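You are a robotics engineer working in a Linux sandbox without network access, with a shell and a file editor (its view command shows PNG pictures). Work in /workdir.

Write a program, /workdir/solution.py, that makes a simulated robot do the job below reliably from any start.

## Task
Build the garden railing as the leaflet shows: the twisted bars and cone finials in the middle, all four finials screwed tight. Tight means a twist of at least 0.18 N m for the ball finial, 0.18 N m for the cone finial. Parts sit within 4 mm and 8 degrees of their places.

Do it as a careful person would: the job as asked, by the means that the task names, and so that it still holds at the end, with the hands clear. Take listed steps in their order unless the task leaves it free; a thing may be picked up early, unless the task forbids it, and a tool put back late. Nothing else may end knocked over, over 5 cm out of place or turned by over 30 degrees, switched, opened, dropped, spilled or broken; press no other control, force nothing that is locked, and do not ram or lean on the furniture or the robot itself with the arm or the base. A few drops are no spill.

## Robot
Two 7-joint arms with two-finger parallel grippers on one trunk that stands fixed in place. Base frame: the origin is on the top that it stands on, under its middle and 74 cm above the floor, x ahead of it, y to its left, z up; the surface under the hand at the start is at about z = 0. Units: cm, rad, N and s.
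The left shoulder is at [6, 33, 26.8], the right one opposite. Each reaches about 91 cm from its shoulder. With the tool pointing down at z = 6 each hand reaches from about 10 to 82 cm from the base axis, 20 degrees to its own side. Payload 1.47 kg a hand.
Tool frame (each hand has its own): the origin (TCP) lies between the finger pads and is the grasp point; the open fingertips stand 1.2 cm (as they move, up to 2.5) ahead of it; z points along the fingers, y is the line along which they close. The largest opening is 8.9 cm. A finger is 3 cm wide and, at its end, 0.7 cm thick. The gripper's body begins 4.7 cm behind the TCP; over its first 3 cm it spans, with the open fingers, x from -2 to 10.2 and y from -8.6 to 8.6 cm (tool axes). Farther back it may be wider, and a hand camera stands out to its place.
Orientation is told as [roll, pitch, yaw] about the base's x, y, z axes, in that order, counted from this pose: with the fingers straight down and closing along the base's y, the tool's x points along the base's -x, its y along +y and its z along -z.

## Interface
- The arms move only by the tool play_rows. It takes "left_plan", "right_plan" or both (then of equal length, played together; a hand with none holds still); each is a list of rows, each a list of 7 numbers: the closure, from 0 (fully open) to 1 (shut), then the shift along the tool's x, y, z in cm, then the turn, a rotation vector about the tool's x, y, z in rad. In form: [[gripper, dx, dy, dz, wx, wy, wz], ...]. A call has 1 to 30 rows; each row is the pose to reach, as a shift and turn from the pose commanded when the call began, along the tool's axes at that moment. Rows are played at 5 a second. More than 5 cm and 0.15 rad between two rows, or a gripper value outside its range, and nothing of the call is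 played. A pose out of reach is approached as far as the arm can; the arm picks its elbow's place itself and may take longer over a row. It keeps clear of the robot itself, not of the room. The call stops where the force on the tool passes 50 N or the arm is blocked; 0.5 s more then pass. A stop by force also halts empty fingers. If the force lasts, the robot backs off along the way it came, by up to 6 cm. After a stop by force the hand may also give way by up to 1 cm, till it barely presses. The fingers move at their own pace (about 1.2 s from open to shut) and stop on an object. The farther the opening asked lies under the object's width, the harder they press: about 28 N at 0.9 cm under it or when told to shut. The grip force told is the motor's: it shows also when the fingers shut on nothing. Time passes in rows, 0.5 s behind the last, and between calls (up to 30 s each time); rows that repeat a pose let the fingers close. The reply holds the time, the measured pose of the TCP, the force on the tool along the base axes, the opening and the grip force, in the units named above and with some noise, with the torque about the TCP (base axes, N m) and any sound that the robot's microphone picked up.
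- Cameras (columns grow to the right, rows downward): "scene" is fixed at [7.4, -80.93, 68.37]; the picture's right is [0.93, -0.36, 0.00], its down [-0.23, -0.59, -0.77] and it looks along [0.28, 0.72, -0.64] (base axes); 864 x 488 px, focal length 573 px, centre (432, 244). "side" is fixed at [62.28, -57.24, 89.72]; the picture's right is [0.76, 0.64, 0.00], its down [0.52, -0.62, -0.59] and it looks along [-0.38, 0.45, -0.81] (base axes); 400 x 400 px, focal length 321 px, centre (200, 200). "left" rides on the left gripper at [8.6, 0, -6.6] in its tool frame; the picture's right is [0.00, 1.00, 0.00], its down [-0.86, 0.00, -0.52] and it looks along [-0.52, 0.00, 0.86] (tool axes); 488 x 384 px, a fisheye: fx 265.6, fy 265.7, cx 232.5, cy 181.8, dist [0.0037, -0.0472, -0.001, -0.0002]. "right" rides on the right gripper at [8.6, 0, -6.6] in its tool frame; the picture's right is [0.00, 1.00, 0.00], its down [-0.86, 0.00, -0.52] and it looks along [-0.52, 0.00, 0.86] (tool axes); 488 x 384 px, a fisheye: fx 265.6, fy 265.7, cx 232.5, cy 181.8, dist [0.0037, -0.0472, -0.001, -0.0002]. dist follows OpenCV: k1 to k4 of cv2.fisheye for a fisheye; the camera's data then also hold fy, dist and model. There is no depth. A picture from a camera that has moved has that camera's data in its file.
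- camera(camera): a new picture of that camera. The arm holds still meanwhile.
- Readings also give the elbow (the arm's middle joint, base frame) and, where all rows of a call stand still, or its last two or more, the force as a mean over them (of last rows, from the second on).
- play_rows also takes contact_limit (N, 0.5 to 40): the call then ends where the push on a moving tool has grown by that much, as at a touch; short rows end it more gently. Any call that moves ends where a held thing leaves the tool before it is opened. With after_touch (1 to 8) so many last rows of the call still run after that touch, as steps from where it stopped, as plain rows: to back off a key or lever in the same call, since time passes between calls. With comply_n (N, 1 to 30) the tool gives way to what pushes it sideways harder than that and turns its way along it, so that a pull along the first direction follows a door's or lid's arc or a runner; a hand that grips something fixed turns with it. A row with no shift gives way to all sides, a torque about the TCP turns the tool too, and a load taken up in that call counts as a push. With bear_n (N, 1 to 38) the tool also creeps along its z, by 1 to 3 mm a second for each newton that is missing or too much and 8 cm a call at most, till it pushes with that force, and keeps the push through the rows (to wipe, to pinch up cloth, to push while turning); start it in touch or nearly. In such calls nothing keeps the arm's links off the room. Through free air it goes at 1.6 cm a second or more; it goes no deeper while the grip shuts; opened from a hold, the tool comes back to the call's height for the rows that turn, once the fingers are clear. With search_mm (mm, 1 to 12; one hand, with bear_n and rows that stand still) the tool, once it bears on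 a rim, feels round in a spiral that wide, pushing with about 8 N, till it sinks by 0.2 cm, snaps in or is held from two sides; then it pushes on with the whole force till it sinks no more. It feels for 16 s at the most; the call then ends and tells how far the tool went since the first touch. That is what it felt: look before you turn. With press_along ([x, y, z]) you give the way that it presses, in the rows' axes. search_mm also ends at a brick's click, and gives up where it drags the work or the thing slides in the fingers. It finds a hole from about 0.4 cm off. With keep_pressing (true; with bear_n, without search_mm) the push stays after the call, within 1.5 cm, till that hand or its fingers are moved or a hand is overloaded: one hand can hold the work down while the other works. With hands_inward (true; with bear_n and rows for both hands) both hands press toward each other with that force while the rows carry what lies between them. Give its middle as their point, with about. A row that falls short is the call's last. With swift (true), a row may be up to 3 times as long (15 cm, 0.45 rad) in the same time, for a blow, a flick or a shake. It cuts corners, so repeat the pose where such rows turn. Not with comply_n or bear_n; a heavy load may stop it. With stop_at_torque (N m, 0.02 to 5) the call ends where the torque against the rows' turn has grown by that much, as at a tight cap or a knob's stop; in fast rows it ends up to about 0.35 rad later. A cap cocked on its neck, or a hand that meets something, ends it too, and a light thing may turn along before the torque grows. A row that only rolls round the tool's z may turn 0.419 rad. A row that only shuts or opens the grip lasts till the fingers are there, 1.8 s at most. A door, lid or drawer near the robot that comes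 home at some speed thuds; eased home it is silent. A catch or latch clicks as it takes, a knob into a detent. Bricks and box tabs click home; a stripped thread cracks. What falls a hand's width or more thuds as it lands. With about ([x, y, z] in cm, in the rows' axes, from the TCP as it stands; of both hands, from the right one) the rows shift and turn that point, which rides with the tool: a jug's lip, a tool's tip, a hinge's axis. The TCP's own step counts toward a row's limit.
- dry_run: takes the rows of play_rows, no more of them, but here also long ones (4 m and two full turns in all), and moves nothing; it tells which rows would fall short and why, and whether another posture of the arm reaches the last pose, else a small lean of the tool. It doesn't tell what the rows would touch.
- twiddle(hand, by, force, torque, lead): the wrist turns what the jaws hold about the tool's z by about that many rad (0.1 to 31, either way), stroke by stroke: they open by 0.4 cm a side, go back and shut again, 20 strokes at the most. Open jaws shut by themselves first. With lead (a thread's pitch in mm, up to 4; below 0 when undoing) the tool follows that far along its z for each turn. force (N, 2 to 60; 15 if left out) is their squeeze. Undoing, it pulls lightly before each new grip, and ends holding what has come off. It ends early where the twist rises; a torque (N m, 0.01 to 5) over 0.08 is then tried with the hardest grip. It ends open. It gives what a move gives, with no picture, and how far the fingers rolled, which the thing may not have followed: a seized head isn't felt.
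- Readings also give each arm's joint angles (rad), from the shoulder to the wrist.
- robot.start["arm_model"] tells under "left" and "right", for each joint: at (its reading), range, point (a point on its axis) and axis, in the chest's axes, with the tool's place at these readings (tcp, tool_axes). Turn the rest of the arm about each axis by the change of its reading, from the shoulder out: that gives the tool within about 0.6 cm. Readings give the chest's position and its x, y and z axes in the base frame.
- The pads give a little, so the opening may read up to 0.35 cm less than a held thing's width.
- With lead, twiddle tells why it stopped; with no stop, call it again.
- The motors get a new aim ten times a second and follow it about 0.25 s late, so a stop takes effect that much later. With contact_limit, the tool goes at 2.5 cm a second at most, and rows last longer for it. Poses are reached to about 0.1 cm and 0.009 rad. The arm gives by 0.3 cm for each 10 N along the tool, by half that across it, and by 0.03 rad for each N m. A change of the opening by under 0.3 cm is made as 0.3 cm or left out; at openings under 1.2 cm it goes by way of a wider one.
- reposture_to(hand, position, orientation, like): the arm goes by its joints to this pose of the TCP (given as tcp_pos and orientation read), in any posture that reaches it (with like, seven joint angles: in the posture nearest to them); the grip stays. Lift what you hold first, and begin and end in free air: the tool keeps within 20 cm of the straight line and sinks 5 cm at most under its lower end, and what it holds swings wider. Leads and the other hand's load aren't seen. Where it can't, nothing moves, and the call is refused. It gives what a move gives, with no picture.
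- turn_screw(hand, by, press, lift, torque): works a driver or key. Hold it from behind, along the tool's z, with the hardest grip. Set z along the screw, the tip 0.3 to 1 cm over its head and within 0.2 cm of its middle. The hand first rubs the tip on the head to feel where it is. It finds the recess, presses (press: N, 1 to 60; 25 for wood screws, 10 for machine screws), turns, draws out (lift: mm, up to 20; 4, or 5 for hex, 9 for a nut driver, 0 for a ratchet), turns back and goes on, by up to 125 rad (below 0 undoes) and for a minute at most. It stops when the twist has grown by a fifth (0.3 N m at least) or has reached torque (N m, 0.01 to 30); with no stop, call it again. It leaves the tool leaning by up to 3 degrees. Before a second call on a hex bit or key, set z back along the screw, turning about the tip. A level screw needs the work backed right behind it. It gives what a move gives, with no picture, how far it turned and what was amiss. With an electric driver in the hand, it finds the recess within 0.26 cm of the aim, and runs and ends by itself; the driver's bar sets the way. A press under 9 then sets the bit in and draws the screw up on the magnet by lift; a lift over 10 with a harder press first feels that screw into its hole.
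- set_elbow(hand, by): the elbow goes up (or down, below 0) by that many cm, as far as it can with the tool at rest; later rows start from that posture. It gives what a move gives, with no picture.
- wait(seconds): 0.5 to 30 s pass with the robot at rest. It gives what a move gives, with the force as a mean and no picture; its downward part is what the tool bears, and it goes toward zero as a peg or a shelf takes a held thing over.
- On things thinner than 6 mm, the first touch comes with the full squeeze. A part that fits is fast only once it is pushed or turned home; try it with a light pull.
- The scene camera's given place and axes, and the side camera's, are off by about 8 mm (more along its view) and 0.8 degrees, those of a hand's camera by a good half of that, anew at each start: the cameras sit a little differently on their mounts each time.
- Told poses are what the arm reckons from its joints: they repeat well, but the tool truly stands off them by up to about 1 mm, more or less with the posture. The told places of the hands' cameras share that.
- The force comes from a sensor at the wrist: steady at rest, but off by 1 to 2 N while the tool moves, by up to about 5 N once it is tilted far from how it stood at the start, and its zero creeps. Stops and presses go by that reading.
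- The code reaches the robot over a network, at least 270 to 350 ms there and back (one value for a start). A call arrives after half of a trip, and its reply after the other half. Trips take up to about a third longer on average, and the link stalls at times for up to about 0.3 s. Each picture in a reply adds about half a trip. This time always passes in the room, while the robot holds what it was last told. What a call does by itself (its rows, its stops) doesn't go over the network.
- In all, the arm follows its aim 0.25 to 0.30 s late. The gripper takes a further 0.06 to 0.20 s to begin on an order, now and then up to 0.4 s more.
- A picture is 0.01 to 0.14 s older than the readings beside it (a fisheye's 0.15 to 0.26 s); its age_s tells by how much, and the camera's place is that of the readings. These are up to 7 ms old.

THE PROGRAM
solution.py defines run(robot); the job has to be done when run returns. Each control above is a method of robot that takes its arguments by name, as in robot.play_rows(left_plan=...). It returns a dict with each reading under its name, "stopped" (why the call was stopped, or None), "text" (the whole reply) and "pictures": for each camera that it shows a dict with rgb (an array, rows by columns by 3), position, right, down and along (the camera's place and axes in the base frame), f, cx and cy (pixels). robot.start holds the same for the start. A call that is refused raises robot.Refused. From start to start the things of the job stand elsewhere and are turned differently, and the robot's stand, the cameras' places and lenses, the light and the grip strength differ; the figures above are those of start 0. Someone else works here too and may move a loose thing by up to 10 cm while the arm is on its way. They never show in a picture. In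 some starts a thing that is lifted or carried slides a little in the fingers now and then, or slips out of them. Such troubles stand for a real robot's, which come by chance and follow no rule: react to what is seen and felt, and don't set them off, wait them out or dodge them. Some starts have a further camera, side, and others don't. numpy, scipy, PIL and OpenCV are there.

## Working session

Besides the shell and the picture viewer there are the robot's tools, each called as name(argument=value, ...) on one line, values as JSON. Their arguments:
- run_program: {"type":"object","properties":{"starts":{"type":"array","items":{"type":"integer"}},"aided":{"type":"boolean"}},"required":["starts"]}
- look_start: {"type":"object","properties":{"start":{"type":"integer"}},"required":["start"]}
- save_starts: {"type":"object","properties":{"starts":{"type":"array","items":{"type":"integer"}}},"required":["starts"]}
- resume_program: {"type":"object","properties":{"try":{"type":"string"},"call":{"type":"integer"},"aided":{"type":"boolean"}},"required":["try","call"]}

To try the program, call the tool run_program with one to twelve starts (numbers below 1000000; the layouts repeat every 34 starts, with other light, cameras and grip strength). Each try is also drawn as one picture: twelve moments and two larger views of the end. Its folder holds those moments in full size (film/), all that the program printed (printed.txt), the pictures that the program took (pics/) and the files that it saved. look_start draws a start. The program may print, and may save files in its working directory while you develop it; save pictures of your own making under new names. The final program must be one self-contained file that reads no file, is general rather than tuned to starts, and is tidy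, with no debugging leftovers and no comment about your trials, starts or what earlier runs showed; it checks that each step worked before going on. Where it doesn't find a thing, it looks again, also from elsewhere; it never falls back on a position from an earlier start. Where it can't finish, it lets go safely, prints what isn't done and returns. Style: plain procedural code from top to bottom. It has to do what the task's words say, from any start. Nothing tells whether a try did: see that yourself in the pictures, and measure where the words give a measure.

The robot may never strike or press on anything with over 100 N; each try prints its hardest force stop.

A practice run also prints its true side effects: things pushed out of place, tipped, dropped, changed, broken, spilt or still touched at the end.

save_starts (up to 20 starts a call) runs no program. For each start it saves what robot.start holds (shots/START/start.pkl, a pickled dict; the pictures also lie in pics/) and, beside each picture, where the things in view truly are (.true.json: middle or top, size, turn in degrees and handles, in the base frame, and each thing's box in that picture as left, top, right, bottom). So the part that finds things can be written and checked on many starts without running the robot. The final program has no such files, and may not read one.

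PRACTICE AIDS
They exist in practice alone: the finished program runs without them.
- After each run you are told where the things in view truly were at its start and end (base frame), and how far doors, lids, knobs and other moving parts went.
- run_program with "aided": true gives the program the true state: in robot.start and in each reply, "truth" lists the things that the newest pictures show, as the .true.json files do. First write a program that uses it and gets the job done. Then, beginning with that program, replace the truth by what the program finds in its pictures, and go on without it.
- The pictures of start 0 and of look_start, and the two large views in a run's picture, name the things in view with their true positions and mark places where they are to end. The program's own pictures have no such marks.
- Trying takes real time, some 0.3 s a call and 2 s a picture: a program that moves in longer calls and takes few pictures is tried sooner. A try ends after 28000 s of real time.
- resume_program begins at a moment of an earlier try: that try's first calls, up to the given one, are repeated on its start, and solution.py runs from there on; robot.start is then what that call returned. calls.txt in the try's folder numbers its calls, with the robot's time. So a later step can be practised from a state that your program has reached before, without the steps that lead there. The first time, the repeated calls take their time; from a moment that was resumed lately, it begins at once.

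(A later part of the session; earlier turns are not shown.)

```bash
cd /workdir && ls -la . dev tmp data runs | head -120 && wc -l dev/*.py && cat dev/build.sh dev/parts.txt
```

```text
.:
total 100
drwxr-xr-x  9 agent agent  4096 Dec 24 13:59 .
drwxr-xr-x 22 root  root   4096 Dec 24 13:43 ..
drwxr-xr-x  2 agent agent  4096 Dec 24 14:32 data
drwxr-xr-x  2 agent agent  4096 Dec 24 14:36 dev
drwxr-xr-x  2 agent agent  4096 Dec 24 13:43 pics
drwxr-xr-x 15 agent agent  4096 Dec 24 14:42 runs
drwxr-xr-x 36 agent agent  4096 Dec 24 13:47 shots
-rw-r--r--  1 agent agent 59862 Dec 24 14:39 solution.py
drwxr-xr-x  3 agent agent  4096 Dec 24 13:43 start0
drwxr-xr-x  2 agent agent  4096 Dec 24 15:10 tmp

data:
total 55088
drwxr-xr-x 2 agent agent     4096 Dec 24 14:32 .
drwxr-xr-x 9 agent agent     4096 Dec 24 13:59 ..
-rw-r--r-- 1 agent agent 10229226 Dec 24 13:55 cal0.pkl
-rw-r--r-- 1 agent agent 10235242 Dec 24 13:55 cal17.pkl
-rw-r--r-- 1 agent agent 10229488 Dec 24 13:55 cal2.pkl
-rw-r--r-- 1 agent agent 10232187 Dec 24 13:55 cal6.pkl
-rw-r--r-- 1 agent agent 15373966 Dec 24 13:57 close0.pkl
-rw-r--r-- 1 agent agent    87136 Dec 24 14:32 truth.pkl

dev:
total 120
drwxr-xr-x 2 agent agent  4096 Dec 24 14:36 .
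drwxr-xr-x 9 agent agent  4096 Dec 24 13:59 ..
-rw-r--r-- 1 agent agent  1121 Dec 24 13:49 base0.py
-rw-r--r-- 1 agent agent  2156 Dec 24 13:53 base1.py
-rwxr-xr-x 1 agent agent   103 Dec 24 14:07 build.sh
-rw-r--r-- 1 agent agent  2636 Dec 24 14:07 e1.py
-rw-r--r-- 1 agent agent  2878 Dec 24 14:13 e2.py
-rw-r--r-- 1 agent agent  2547 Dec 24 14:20 e3.py
-rw-r--r-- 1 agent agent  1246 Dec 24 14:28 e4.py
-rw-r--r-- 1 agent agent  2713 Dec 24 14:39 e5.py
-rw-r--r-- 1 agent agent  2843 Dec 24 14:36 exp_common.py
-rw-r--r-- 1 agent agent  1280 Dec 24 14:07 hooks.py
-rw-r--r-- 1 agent agent  9210 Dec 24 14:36 p1_shapes.py
-rw-r--r-- 1 agent agent 17670 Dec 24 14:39 p2_motion.py
-rw-r--r-- 1 agent agent 10730 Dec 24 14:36 p3_vision.py
-rw-r--r-- 1 agent agent 15416 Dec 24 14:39 p5_steps.py
-rw-r--r-- 1 agent agent    74 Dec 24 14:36 parts.txt
-rw-r--r-- 1 agent agent  5903 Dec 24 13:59 vis0.py

runs:
total 60
drwxr-xr-x 15 agent agent 4096 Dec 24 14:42 .
drwxr-xr-x  9 agent agent 4096 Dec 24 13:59 ..
drwxr-xr-x  4 agent agent 4096 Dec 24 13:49 003_start0
drwxr-xr-x  4 agent agent 4096 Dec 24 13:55 004_start0
drwxr-xr-x  4 agent agent 4096 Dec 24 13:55 004_start17
drwxr-xr-x  4 agent agent 4096 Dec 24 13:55 004_start2
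drwxr-xr-x  4 agent agent 4096 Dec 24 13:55 004_start6
drwxr-xr-x  4 agent agent 4096 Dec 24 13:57 005_start0
drwxr-xr-x  4 agent agent 4096 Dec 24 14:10 006_start0
drwxr-xr-x  4 agent agent 4096 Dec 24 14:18 007_start0
drwxr-xr-x  4 agent agent 4096 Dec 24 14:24 008_start0
drwxr-xr-x  4 agent agent 4096 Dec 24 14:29 009_start0
drwxr-xr-x  4 agent agent 4096 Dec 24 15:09 010_start0
drwxr-xr-x  4 agent agent 4096 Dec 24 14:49 010_start31
drwxr-xr-x  4 agent agent 4096 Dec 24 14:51 010_start32

tmp:
total 3828
drwxr-xr-x 2 agent agent    4096 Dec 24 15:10 .
drwxr-xr-x 9 agent agent    4096 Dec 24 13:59 ..
-rw-r--r-- 1 agent agent 1965766 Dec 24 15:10 a.png
-rw-r--r-- 1 agent agent 1890121 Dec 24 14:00 b.png
-rw-r--r-- 1 agent agent     663 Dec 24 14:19 crop.py
-rw-r--r-- 1 agent agent    1199 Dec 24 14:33 env.py
-rw-r--r-- 1 agent agent    1252 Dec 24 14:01 ikemu.py
-rw-r--r-- 1 agent agent    2006 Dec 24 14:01 kin.py
-rwxr-xr-x 1 agent agent     244 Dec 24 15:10 log.sh
-rw-r--r-- 1 agent agent    1811 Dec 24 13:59 m_foot.py
-rw-r--r-- 1 agent agent    3305 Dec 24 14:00 m_parts.py
-rw-r--r-- 1 agent agent     576 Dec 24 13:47 mont.py
-rw-r--r-- 1 agent agent    1664 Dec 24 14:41 o1.txt
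-rw-r--r-- 1 agent agent    1421 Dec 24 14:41 o2.txt
-rw-r--r-- 1 agent agent    1927 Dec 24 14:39 plan_test.py
-rw-r--r-- 1 agent agent     431 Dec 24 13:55 show.py
-rw-r--r-- 1 agent agent    1373 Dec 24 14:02 t1.py
   26 dev/base0.py
   45 dev/base1.py
   43 dev/e1.py
   49 dev/e2.py
   41 dev/e3.py
   19 dev/e4.py
   49 dev/e5.py
   35 dev/exp_common.py
   28 dev/hooks.py
  216 dev/p1_shapes.py
  362 dev/p2_motion.py
  207 dev/p3_vision.py
  337 dev/p5_steps.py
  106 dev/vis0.py
 1563 total
#!/bin/bash
cd /workdir/dev; cat p1_shapes.py p2_motion.py p3_vision.py hooks.py "$@" > ../solution.py
p1_shapes.py p2_motion.py p3_vision.py hooks.py p5_steps.py exp_common.py
```

```bash
cd /workdir && cat dev/p1_shapes.py dev/p2_motion.py
```

```text
"""Builds the garden railing of the leaflet with two arms and their hand cameras.

Order of work: twisted bars, plain bars, straight rail, knuckles, scrolled rail, cone finials, ball finials.
Every part is located by fitting its outline to pictures, measured again in the fingers, and checked in its place.
Lengths are in cm, angles in rad. A pose is a 4 x 4 matrix in the base frame.
"""
import cv2
import numpy as np
from scipy.spatial.transform import Rotation

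HANDS = ("left", "right")
S = {}  # what the program knows: robot, readings, commanded poses, camera mounts and the things on the table


class Stuck(Exception):
    """A step could not be done."""


# ---------------------------------------------------------------- poses

UP = np.array([0.0, 0.0, 1.0])
DOWNWARD = np.diag([-1.0, 1.0, -1.0])


def turn(vector):
    return cv2.Rodrigues(np.asarray(vector, float))[0]


def turn_vector(matrix):
    return Rotation.from_matrix(matrix).as_rotvec()


def pose(place=(0, 0, 0), axes=None):
    result = np.eye(4)
    result[:3, 3] = place
    if axes is not None:
        result[:3, :3] = axes
    return result


def flat_pose(x, y, z, yaw):
    return pose((x, y, z), turn((0, 0, yaw)))


def tool_pose(place, yaw, pitch=0.0, roll=0.0):
    return pose(place, turn((0, 0, yaw)) @ turn((0, pitch, 0)) @ turn((roll, 0, 0)) @ DOWNWARD)


def inverse(frame):
    return pose(-frame[:3, :3].T @ frame[:3, 3], frame[:3, :3].T)


def apply(frame, points):
    return np.asarray(points, float) @ frame[:3, :3].T + frame[:3, 3]


def shifted(frame, by):
    return pose(frame[:3, 3] + by, frame[:3, :3])


def raised(frame, by):
    return shifted(frame, UP * by)


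def nudged(frame, six):
    """The frame, shifted along and turned about its own axes."""
    return frame @ pose(six[:3], turn(six[3:6]))


def between(first, second, share):
    step = turn_vector(first[:3, :3].T @ second[:3, :3])
    return pose(first[:3, 3] * (1 - share) + second[:3, 3] * share, first[:3, :3] @ turn(step * share))


def apart(first, second):
    """Distance and angle between two poses."""
    return norm(first[:3, 3] - second[:3, 3]), norm(turn_vector(first[:3, :3].T @ second[:3, :3]))


def norm(vector):
    return float(np.linalg.norm(vector))


def wrap(angle, period=2 * np.pi):
    return (angle + period / 2) % period - period / 2


def heading(vector):
    return float(np.arctan2(vector[1], vector[0]))


def lean(frame):
    return float(np.arccos(np.clip(frame[2, 2], -1, 1)))


def aligning(axis, wanted):
    """The smallest turn that takes one direction to another."""
    cross = np.cross(axis, wanted)
    return turn(cross / max(norm(cross), 1e-9) * np.arctan2(norm(cross), axis @ wanted))


# ---------------------------------------------------------------- shapes of the parts

SOCKET_X = (-12.0, -4.0, 4.0, 12.0)
SOCKET_TOP, SOCKET_FLOOR = 4.6, 1.2
BAR_BODY, BAR_LENGTH, PIN_RADIUS = 13.4, 19.0, 0.4
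RAIL_THICK, KNUCKLE_HIGH = 0.8, 3.0
BLOCK_X, BLOCK_TOP, BLOCK_FLOOR = (-7.5, -2.5, 2.5, 7.5), 4.0, 0.8
LEAFLET_HALF, LEAFLET_DEEP, LEAFLET_HIGH = 21.0, 18.6, 26.5
SCROLL = [(13.9, 0), (14.7, 0.2), (15.3, 0.75), (15.6, 1.6), (15.45, 2.4), (14.95, 2.95), (14.3, 3.17), (13.7, 2.95),
          (13.3, 2.45), (13.2, 2)]
# Edge colours weigh the rise of R, G and B from a part to the wood round it; the fourth number weighs any change.
IRON, COPPER, BRASS = (1, 0.3, -0.3, 0), (-0.7, 1.2, 0.8, 0), (0, -0.25, 1.6, 0)
STEEL, MIRROR, HOLE, PINE = (0, 0, 0, 1), (0, 0, 0, 0), (0.6, 0.7, 0.7, 0), (-0.4, -0.5, -0.1, 0)
BARS, RAILS, FINIALS = ("twisted", "plain"), ("straight", "scrolled"), ("cone", "ball")
PROFILES = {  # (radius, height) from the foot up
    "knuckle": [(0.91, 0), (1.12, 0.5), (1.28, 1), (1.35, 1.5), (1.28, 2), (1.12, 2.5), (0.91, 3)],
    "ball": [(1.15, 0), (1.15, 0.3), (0.72, 0.92), (0.7, 1.2), (0.88, 1.5), (1.13, 1.8), (1.31, 2.2), (1.35, 2.55),
             (1.28, 3), (1.11, 3.3), (0.86, 3.6), (0.52, 3.8), (0.1, 3.9)],
    "cone": [(1.15, 0), (1.15, 0.3), (0.72, 0.9), (0.71, 1.2), (0.92, 1.5), (1.18, 1.8), (1.29, 2.1), (1.27, 2.4),
             (1.08, 3), (0.9, 3.5), (0.13, 5.5)],
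}


def rectangle(half_x, half_y, x=0.0, y=0.0):
    return [(x - half_x, y - half_y), (x + half_x, y - half_y), (x + half_x, y + half_y), (x - half_x, y + half_y)]


def circle(radius, count=24, x=0.0, y=0.0):
    return [(x + radius * np.cos(a), y + radius * np.sin(a)) for a in np.arange(count) * 2 * np.pi / count]


def level(polygon, z):
    return np.array([[x, y, z] for x, y in polygon], float)


def prism(polygon, low, high):
    return np.vstack([level(polygon, low), level(polygon, high)])


def lathed(profile):
    return [np.vstack([level(circle(a[0]), a[1]), level(circle(b[0]), b[1])]) for a, b in zip(profile, profile[1:])]


def shape(solids, holes=(), colours=None, rim_colour=HOLE):
    """Convex solids with their edge colours, and holes as (rim, lower rim or None)."""
    pieces = [*solids, *[rim for hole in holes for rim in hole if rim is not None]]
    ends = np.cumsum([0] + [len(piece) for piece in pieces])
    index = iter(np.arange(a, b) for a, b in zip(ends, ends[1:]))
    colours = list(colours or [IRON] * len(solids)) + [rim_colour] * (len(pieces) - len(solids))
    return {"points": np.vstack(pieces), "solids": [next(index) for _ in solids],
            "holes": [[None if rim is None else next(index) for rim in hole] for hole in holes],
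            "colours": np.repeat(np.float32(colours), np.diff(ends), axis=0)}


def joined(parts):
    """One shape from (shape, pose) pairs, without their holes."""
    return shape([apply(frame, model["points"][index]) for model, frame in parts for index in model["solids"]], (),
                 [model["colours"][index[0]] for model, _ in parts for index in model["solids"]])


def make_shapes():
    feet = [prism([(x - 1.48, -5), (x, -6.77), (x + 1.48, -5), (x + 1.48, 5), (x, 6.77), (x - 1.48, 5)], 0, 0.9)
            for x in (-14.04, 14.04)]
    sockets = [prism(rectangle(1.3, 1.3, x), 2.6, SOCKET_TOP) for x in SOCKET_X]
    rail_holes = [(level(circle(0.48, 16, x), RAIL_THICK), level(circle(0.48, 16, x), 0)) for x in SOCKET_X]
    scrolls = [prism(SCROLL, -1.2, 1.2)[:, [0, 2, 1]] * (side, 1, 1) for side in (1, -1)]
    square = rectangle(0.6, 0.6)
    rings = [level(rectangle(0.53, 0.53), 4.2 + k / 2) @ turn((0, 0, k * np.pi / 8)).T for k in range(17)]
    twist = [prism(square, 0, 4.2), prism(square, 12.2, BAR_BODY), *[np.vstack(pair) for pair in zip(rings, rings[1:])]]
    pin = [prism(circle(PIN_RADIUS, 16), BAR_BODY, BAR_LENGTH - 1), prism(circle(PIN_RADIUS, 20), BAR_LENGTH - 1, BAR_LENGTH)]
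    shapes = {
        "foot": shape([prism(rectangle(16, 1.6), 0.9, 2.6), *feet, *sockets],
                      [(level(rectangle(0.68, 0.68, x), SOCKET_TOP), None) for x in SOCKET_X]),
        "plain": shape([prism(square, 0, BAR_BODY), *pin], (), [IRON, MIRROR, STEEL]),
        "twisted": shape([*twist, *pin], (), [IRON] * len(twist) + [MIRROR, STEEL]),
        "straight": shape([prism(rectangle(13.8, 1.2), 0, RAIL_THICK)], rail_holes),
        "scrolled": shape([prism(rectangle(13.9, 1.2), 0, RAIL_THICK), *scrolls], rail_holes),
        "pin": shape(pin, [(level(circle(PIN_RADIUS, 20), BAR_LENGTH), None)], [MIRROR, STEEL], STEEL),
        "block": shape([prism(rectangle(10.5, 3.75), 0, BLOCK_TOP)], (), [PINE]),
    }
    for kind, profile in PROFILES.items():
        holes = [(level(circle(0.46), KNUCKLE_HIGH), None)] if kind == "knuckle" else []
        shapes[kind] = shape(lathed(profile), holes, [COPPER if kind == "knuckle" else BRASS] * (len(profile) - 1))
    return shapes


SHAPES = make_shapes()
BOXES = {  # what the hands keep clear of: (middle, half sizes, rounding) in the thing's own frame
    "foot": [((0, 0, 2.3), (16, 1.6, 2.3), 0), ((-14, 0, 0.5), (1.5, 6.8, 0.5), 0), ((14, 0, 0.5), (1.5, 6.8, 0.5), 0)],
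    **{kind: [((0, 0, 6.7), (0.1, 0.1, 6.1), 0.65), ((0, 0, 16), (0, 0, 2.65), 0.45)] for kind in BARS},
    "straight": [((0, 0, 0.4), (13.8, 1.2, 0.4), 0)],
    "scrolled": [((0, 0, 0.4), (14, 1.2, 0.4), 0), *[((x, 0, 1.6), (1.2, 1.2, 1.6), 0) for x in (-14.4, 14.4)]],
    "knuckle": [((0, 0, 1.5), (0, 0, 0.4), 1.35)],
    "ball": [((0, 0, 1.7), (0, 0, 0.9), 1.35)],
    "cone": [((0, 0, 1.6), (0, 0, 0.8), 1.3), ((0, 0, 4), (0, 0, 0.9), 0.7)],
    "block": [((0, 0, 2), (10.5, 3.75, 2), 0)],
    "rest": [((-8, 0, 0.6), (0.6, 5, 0.6), 0), ((8, 0, 0.6), (0.6, 5, 0.6), 0), ((0, 0, 0.2), (8, 1.5, 0.2), 0)],
}


def tip_ahead(gap):
    """How far the fingertips stand ahead of the TCP at this opening."""
    return 5.5 * np.sqrt(1 - (gap / 11 - 0.16) ** 2) - 3.0


def finger_solids(gap):
    tip, inner = tip_ahead(gap), gap / 2
    finger = [prism(rectangle(1.5, 0.35, 0, inner + 0.35), tip - 1.6, tip),
              prism(rectangle(1.5, 0.7, 0, inner + 0.7), tip - 4.5, tip - 1.6),
              np.vstack([level(rectangle(1.5, 1.0, 0, inner + 1.3), tip - 4.3),
                         level(rectangle(1.5, 2.0, 0, inner + 2.2), tip - 7.3)])]
    return [piece * (1, side, 1) for piece in finger for side in (1, -1)]


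PALM = np.vstack([level(rectangle(2, 4.2), -4.7), level(rectangle(2.3, 5.2), -8), level(rectangle(3.7, 4.5), -13)])


# ---------------------------------------------------------------- arms: kinematics and clearance

OPEN = 8.88
PARKED = np.array([0, -0.6, 0, 1.6, 0, 1.2, 0])
LENS = pose((8.6, 0, -6.6), np.array([[0, 1, 0], [-0.8559, 0, -0.5172], [-0.5172, 0, 0.8559]]).T)


def load_arms(start):
    for hand in HANDS:
        model = start["arm_model"][hand]
        axes = np.array(model["axis"], float)
        axes /= np.linalg.norm(axes, axis=1)[:, None]
        left, _, right = np.linalg.svd(np.array(model["tool_axes"], float).T)
        S["arm"][hand] = {"axes": axes, "cross": np.array([np.cross(np.eye(3), axis) for axis in axes]),
                          "points": np.array(model["point"], float), "at": np.array(model["at"], float),
                          "range": np.array(model["range"], float), "tool": pose(model["tcp"], left @ right),
                          "chest": np.array(start["chest position"], float)}


def shoulder(hand):
    return S["arm"][hand]["points"][0] + S["arm"][hand]["chest"]


def chain(hand, joints):
    """For each row of joint angles: a point on every joint axis, the axes, and the tool's pose."""
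    arm = S["arm"][hand]
    axes, place = np.tile(np.eye(3), (len(joints), 1, 1)), np.tile(arm["chest"], (len(joints), 1))
    points, directions = [], []
    for k in range(7):
        point, cross, angle = arm["points"][k], arm["cross"][k], (joints[:, k] - arm["at"][k])[:, None, None]
        points.append(axes @ point + place)
        directions.append(axes @ arm["axes"][k])
        axes = axes @ (np.eye(3) + np.sin(angle) * cross + (1 - np.cos(angle)) * (cross @ cross))
        place = points[-1] - axes @ point
    tools = np.tile(np.eye(4), (len(joints), 1, 1))
    tools[:, :3, :3], tools[:, :3, 3] = axes, place
    return np.stack(points, 1), np.stack(directions, 1), tools @ arm["tool"]


def solve(hand, joints, goals, rounds, weights=np.ones(7)):
    """Damped least squares from the given angles; returns the angles and whether they reach the goals."""
    joints = joints.copy()
    for _ in range(rounds + 1):
        points, axes, tools = chain(hand, joints)
        miss = np.hstack([(goals[:, :3, 3] - tools[:, :3, 3]) / 30,
                          turn_vector(goals[:, :3, :3] @ tools[:, :3, :3].transpose(0, 2, 1))])
        jacobian = np.concatenate([np.cross(axes, tools[:, None, :3, 3] - points) / 30, axes], 2)
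        weighted = jacobian * weights[:, None]
        square = jacobian.transpose(0, 2, 1) @ weighted + 2e-4 * np.eye(6)
        step = (weighted @ np.linalg.solve(square, miss[:, :, None]))[:, :, 0]
        joints += step * np.minimum(1, 0.5 / np.maximum(abs(step).max(1), 1e-9))[:, None]
    return joints, np.linalg.norm(miss, axis=1) < 0.004


def slack(hand, joints):
    """How far each posture is from a joint's end or from a stretched elbow."""
    ends = S["arm"][hand]["range"]
    return np.minimum(np.minimum(joints - ends[:, 0], ends[:, 1] - joints).min(-1), joints[..., 3] - 0.42)


def postures(hand, goals, swivels):
    """Elbow-up postures for the goals, with the upper arm's roll held at the given swivels."""
    arm = S["arm"][hand]
    joints = np.tile([0, -0.2, 0, 1.9, 0, 1.4, 0.0], (len(goals), 1))
    joints[:, 2] = swivels
    wrist, now = goals[:, :3, 3] - 20 * goals[:, :3, 2] - shoulder(hand), chain(hand, joints)[2][:, :3, 3] - shoulder(hand)
    joints[:, 0] = wrap(np.arctan2(wrist[:, 1], wrist[:, 0]) - np.arctan2(now[:, 1], now[:, 0])) * arm["axes"][0, 2]
    _, axes, tools = chain(hand, joints)
    twist = tools[:, :3, :3].transpose(0, 2, 1) @ goals[:, :3, :3]
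    joints[:, 6] = (np.arctan2(twist[:, 1, 0] - twist[:, 0, 1], twist[:, 0, 0] + twist[:, 1, 1])
                    * (axes[:, 6] * tools[:, :3, 2]).sum(1))
    joints, good = solve(hand, joints, goals, 16, np.array([1, 1, 0, 1, 1, 1, 1.0]))
    joints[:, [0, 4, 6]] = wrap(joints[:, [0, 4, 6]])
    return joints, good


def follow(hand, joints, starts, goals, steps):
    """The postures that the arm passes on straight tool moves, and whether it gets through."""
    passed, good = [], np.ones(len(joints), bool)
    spin = turn_vector(starts[:, :3, :3].transpose(0, 2, 1) @ goals[:, :3, :3])
    for share in np.arange(1, steps + 1) / steps:
        now = starts * (1 - share) + goals * share
        now[:, :3, :3] = starts[:, :3, :3] @ Rotation.from_rotvec(spin * share).as_matrix()
        before = joints
        joints, reached = solve(hand, joints, now, 3)
        good &= reached & (abs(joints - before).max(1) < 0.7) & (slack(hand, joints) > 0.06)
        passed.append(joints)
    return np.stack(passed, 1), good


def hand_spheres(gap):
    """Spheres (x, y, z, radius) that cover the gripper, in the tool frame."""
    tip, inner = tip_ahead(gap), gap / 2
    spheres = [(x, side * (inner + out), tip - back, radius) for side in (1, -1)
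               for out, back, radius, xs in ((0.35, 0.35, 0.36, (-1.2, -0.4, 0.4, 1.2)), (0.35, 1.1, 0.4, (-1.15, 0, 1.15)),
                                             (0.7, 2.2, 0.8, (-0.85, 0.85)), (0.7, 3.5, 0.9, (-0.8, 0.8)),
                                             (1.4, 5.0, 1.4, (-0.6, 0.6)), (2.8, 6.6, 1.9, (0,)))
               for x in xs]
    spheres += [(0, y, -6.7, 2.1) for y in (-3, -1, 1, 3)] + [(0, y, -10, 3.2) for y in (-3.2, 0, 3.2)]
    spheres += [(0, 0, z, 4.6) for z in (-13.5, -18, -22, -26)] + [(0, y, -15, 1.6) for y in (-5.2, 5.2)]
    spheres += [(-3.9, y, z, 1.7) for y in (-0.9, 0.9) for z in (-8.7, -11)]
    spheres += [(8.8, 0, -7.1, 2.3), (6.6, 0, -9.4, 1.4), (4.6, 0, -10.9, 1.4)]
    return np.array(spheres, float)


def load_spheres(kind, held):
    """Spheres that cover a part held at this pose in the tool frame."""
    if kind in PROFILES:
        own = np.array([(0, 0, z, r) for r, z in PROFILES[kind] if r - 0.3 < z < PROFILES[kind][-1][1] - r + 0.3])
    elif kind in BARS:
        own = np.array([(0, 0, z, 0.7) for z in np.linspace(0.7, 18.3, 14)])
    else:
        own = [(x, y, 0.4, 0.45) for x in np.linspace(-13.4, 13.4, 21) for y in (-0.8, 0.8)]
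        own = np.array(own + [(x, 0, 1.7, 1.7) for x in (-14, 14) if kind == "scrolled"])
    return np.column_stack([apply(held, own[:, :3]), own[:, 3]])


def link_spheres(points, axes):
    """Spheres along forearm and wrist (the first seven) and upper arm, for the output of chain."""
    base, elbow, wrist = points[:, 1], points[:, 3], points[:, 5]
    centres = [wrist, wrist + 5 * axes[:, 5], wrist - 5 * axes[:, 5]]
    centres += [wrist + (elbow - wrist) * share for share in (0.2, 0.4, 0.6, 0.8)]
    centres += [elbow + 4 * axes[:, 3], elbow - 4 * axes[:, 3], elbow * 0.7 + base * 0.3, elbow * 0.4 + base * 0.6]
    return np.stack(centres, 1), np.array([5.5, 5, 5, 6.5, 6.5, 7, 7.5, 7, 7, 7.5, 7.5])


def other(hand):
    return HANDS[1 - HANDS.index(hand)]


def column(hand):
    base = shoulder(hand)
    return [(pose(base * (1, 1, 0.5)), (0, 0, 12), 5.0), (pose(base * (1, 1, 0)), (0, 0, 0), 6.6), (pose(base), (0, 0, 2), 6.5),
            (pose(base * (1, 1, 0) + (-7, 0, 3.5)), (2, 1, 1), 1.5)]


def fixtures(skip=()):
    """Rounded boxes (frame, half sizes, rounding) for the things on the table, the walls and the robot's post."""
    boxes = [(pose((0, 0, 4)), (0, 0, 4), 5.5), (pose((-3, 0, 10)), (6, 2, 0.5), 2), (pose((-6, 0, 45)), (4, 0, 35), 3)]
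    for thing in S["things"]:
        if not any(thing is left_out for left_out in skip) and thing["pose"] is not None:
            boxes += [(thing["pose"] @ pose(middle), half, rounding) for middle, half, rounding in BOXES[thing["kind"]]]
    return boxes + S["room"]


def obstacles(hand, skip=(), alone=False):
    """The fixtures and the other arm, as it stands or, for a hand that works alone, as it is parked."""
    points, axes, tools = chain(other(hand), (PARKED if alone else joints_now(other(hand)))[None])
    centres, radii = link_spheres(points, axes)
    arm = [(pose(centre), (0, 0, 0), radius + 1) for centre, radius in zip(centres[0], radii)]
    return fixtures(skip) + column(other(hand)) + arm + [(tools[0] @ pose((2.5, 0, -12)), (5, 5, 12), 4.5)]


def box_distance(boxes, centres):
    """Distance of each point from the nearest box."""
    nearest = np.full(centres.shape[:-1], np.inf, np.float32)
    centres = centres.astype(np.float32)
    for frame, half, rounding in boxes:
        out = abs((centres - np.float32(frame[:3, 3])) @ np.float32(frame[:3, :3])) - np.float32(half)
        inside = np.minimum(np.maximum(np.maximum(out[..., 0], out[..., 1]), out[..., 2]), 0)
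        np.maximum(out, 0, out=out)
        np.minimum(nearest, np.sqrt(np.einsum("...k,...k", out, out)) + inside - rounding, out=nearest)
    return nearest


def clearance(hand, joints, spheres, boxes, floor=0.0):
    """For each posture, the least room of the arm with these tool spheres; floor lowers the table for the fingers."""
    points, axes, tools = chain(hand, joints)
    links, link_radii = link_spheres(points, axes)
    centres = np.concatenate([spheres[:, :3] @ tools[:, :3, :3].transpose(0, 2, 1) + tools[:, None, :3, 3], links], 1)
    radii = np.concatenate([spheres[:, 3] + np.clip(-spheres[:, 2] - 3, 0, 10) * 0.06, link_radii + 0.8])
    lowered = floor * np.concatenate([spheres[:, 2] > -2.2, np.zeros(len(link_radii))])
    room = np.minimum(box_distance(boxes, centres), centres[..., 2] + lowered) - radii
    own = box_distance(column(hand), centres[:, :-6]) - radii[:-6] + 0.6
    upper = (np.linalg.norm(centres[:, :len(spheres) + 3, None] - links[:, None, -4:], axis=3).min(2)
             - radii[:len(spheres) + 3] - 5)
    return np.minimum(room.min(1), np.minimum(own.min(1), upper.min(1)))


def choose(hand, options, gap, load=None, skip=(), alone=False, floor=1.5, swivels=(0, 0.5, -0.5, 1.1, -1.1)):
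    """Ranks options {"path": tool poses, "cost": number} by whether the arm can follow them, and by their room."""
    spheres = hand_spheres(gap) if load is None else np.vstack([hand_spheres(gap), load])
    boxes, ranked = obstacles(hand, skip, alone), {}
    for swivel in swivels:
        todo = [k for k in range(len(options)) if k not in ranked or ranked[k]["room"] < 1.0]
        if not todo:
            break
        paths = np.array([options[k]["path"] for k in todo])
        joints, good = postures(hand, paths[:, 0], swivel)
        good &= slack(hand, joints) > 0.1
        todo, paths, passed = np.array(todo)[good], paths[good], joints[good][:, None]
        if not len(todo):
            continue
        good = np.ones(len(todo), bool)
        for leg in range(paths.shape[1] - 1):
            distance, angle = np.max([apart(path[leg], path[leg + 1]) for path in paths], 0)
            steps = int(np.clip(max(distance / 2.5, angle / 0.25), 1, 8))
            more, through = follow(hand, passed[:, -1], paths[:, leg], paths[:, leg + 1], steps)
            passed, good = np.concatenate([passed, more], 1), good & through
        for k, row in zip(todo[good], passed[good]):
            room, ease = clearance(hand, row, spheres, boxes, floor).min(), slack(hand, row).min()
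            score = 2 * min(room, 1.0) + 0.3 * min(room, 3.0) + 2 * min(ease, 0.4) - 0.3 * abs(swivel) - options[k]["cost"]
            if k not in ranked or score > ranked[k]["score"]:
                ranked[k] = dict(options[k], hand=hand, joints=row[0], room=room, score=score)
    return sorted(ranked.values(), key=lambda option: -option["score"])


# ---------------------------------------------------------------- arms: moves

def keep(reply):
    S["reply"] = reply
    return reply


def reading(hand, name):
    return np.array(S["reply"][f"{hand}_{name}"], float)


def joints_now(hand):
    return reading(hand, "joint angles")


def gap_now(hand):
    return float(reading(hand, "finger_gap"))


def tool_now(hand):
    roll, pitch, yaw = reading(hand, "orientation")
    return tool_pose(reading(hand, "tcp_pos"), yaw, pitch, roll)


def pause(seconds=0.5):
    return keep(S["robot"].wait(seconds=seconds))


def play(hand, poses, gap=None, **how):
    """Plays one row per pose. Returns why the call was stopped, or None."""
    if gap is not None:
        S["closure"][hand] = float(np.clip(1 - gap / OPEN, 0, 1))
    reply = keep(S["robot"].play_rows(**{f"{hand}_plan": rows_for(hand, poses)}, **how))
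    distance, angle = apart(tool_now(hand), poses[-1])
    astray = reply["stopped"] or "bear_n" in how or distance > 0.5 or angle > 0.03
    S["aim"][hand] = tool_now(hand) if astray else poses[-1]
    return reply["stopped"]


def slide(hand, goal, gap=None, step=2.5, **how):
    """A straight tool move. Returns why it was stopped, or None."""
    start = S["aim"][hand]
    distance, angle = apart(start, goal)
    count = int(np.ceil(max(distance / step, angle / 0.12, 1e-6)))
    poses = [between(start, goal, (k + 1) / count) for k in range(count)]
    for first in range(0, count, 24):
        stopped = play(hand, poses[first:first + 24], gap, **how)
        if stopped:
            return stopped
    return None


def set_gap(hand, gap):
    play(hand, [S["aim"][hand]], gap)
    return gap_now(hand)


def hoists(hand, joints, tool, heights):
    """Straight ways from a pose up to the given heights, upright or drawn in toward the shoulder."""
    inward = (shoulder(hand) - tool[:3, 3]) * (1, 1, 0)
    far = norm(inward)
    ways = []
    for height in heights:
        rise = max(height - tool[2, 3], 0)
        pull = np.clip(far - np.sqrt(max(60 ** 2 - max(height - 2, 0) ** 2, 400)) - 6, 0, rise) if far > 30 else -min(30 - far, rise / 2)
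        ways += [raised(tool, rise), shifted(raised(tool, rise), inward / far * pull)]
    ways = np.array(ways)
    passed, good = follow(hand, np.tile(joints, (len(ways), 1)), np.tile(tool, (len(ways), 1, 1)), ways, 8)
    good |= np.linalg.norm(ways[:, :3, 3] - tool[:3, 3], axis=1) < 0.01
    return ways, passed, good


def route(hand, joints, goal, load=None, skip=()):
    """The lowest clear way to a posture: up, across by the joints, down. Returns (room, top, top posture, top)."""
    gap = max(gap_now(hand), OPEN * (1 - S["closure"][hand]))
    spheres = hand_spheres(gap) if load is None else np.vstack([hand_spheres(gap), load])
    boxes, start = obstacles(hand, skip), S["aim"][hand]
    heights = [h for h in range(8, 60, 4) if h > min(start[2, 3], goal[2, 3]) - 4]
    ends = []
    for posture, tool in ((joints_now(hand), start), (joints, goal)):
        ways, passed, good = hoists(hand, posture, tool, heights)
        least = min(clearance(hand, posture[None], spheres, boxes)[0] - 0.2, 1.0)
        ends.append((ways, passed, good, least))
    best = None
    for k in range(len(heights)):
        tops = []
        for ways, passed, good, least in ends:
            tops += [(ways[n], passed[n, -1]) for n in (2 * k, 2 * k + 1)
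                     if good[n] and clearance(hand, passed[n], spheres, boxes).min() >= least][:1]
        if len(tops) < 2:
            continue
        (first, from_joints), (second, to_joints) = tops
        shares = np.linspace(0, 1, int(6 + 9 * abs(to_joints - from_joints).max()))[:, None]
        room = clearance(hand, from_joints + (to_joints - from_joints) * shares, spheres, boxes).min()
        if best is None or room > best[0] + 0.3:
            best = (room, first, to_joints, second)
        if room > 2.5:
            break
    return best


def travel(hand, option, load=None, skip=()):
    """Takes the hand to the first pose of a ranked option. Returns whether it got there."""
    goal = option["path"][0]
    way = route(hand, option["joints"], goal, load, skip)
    if way is None or way[0] < 0.6:
        return False
    _, first, joints, second = way
    if apart(first, S["aim"][hand])[0] > 0.3 and slide(hand, first, step=4):
        return False
    roll, pitch, yaw = Rotation.from_matrix(second[:3, :3] @ DOWNWARD).as_euler("xyz")
    try:
        reply = keep(S["robot"].reposture_to(hand=hand, position=[float(v) for v in second[:3, 3]],
                                             orientation=[float(roll), float(pitch), float(yaw)],
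                                             like=[float(v) for v in joints]))
    except S["robot"].Refused as refusal:
        debug("refused", refusal)
        return False
    S["aim"][hand] = tool_now(hand) if reply["stopped"] else second
    if reply["stopped"] or (apart(second, goal)[0] > 0.01 and slide(hand, goal, step=4)):
        return False
    return apart(tool_now(hand), goal)[0] < 0.5


def rows_for(hand, poses):
    steps = [inverse(S["aim"][hand]) @ goal for goal in poses]
    return [[S["closure"][hand], *map(float, step[:3, 3]), *map(float, turn_vector(step[:3, :3]))] for step in steps]


def in_reach(hand, poses):
    return not len(poses) or "every row is in reach" in S["robot"].dry_run(**{f"{hand}_plan": rows_for(hand, poses)})["text"]


def go(ranked, load=None, skip=(), least=0.0, tries=6):
    """Travels to the best option that has room and a clear way, and returns it; None if there is none."""
    for option in [option for option in ranked if option["room"] > least][:tries]:
        if travel(option["hand"], option, load, skip) and in_reach(option["hand"], option["path"][1:]):
            return option
        debug("option failed", option["path"][0][:3, 3], option["room"])
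    return None


def park(hand):
    """Folds the arm high over its own base."""
    joints = np.r_[PARKED[:6], np.clip(joints_now(hand)[6], -2.6, 2.6)]
    if abs(joints_now(hand) - joints).max() > 0.2:
        if not travel(hand, {"path": chain(hand, joints[None])[2], "joints": joints}):
            debug("park failed", hand)


def employ(hand):
    park(other(hand))
    S["busy"] = hand
```

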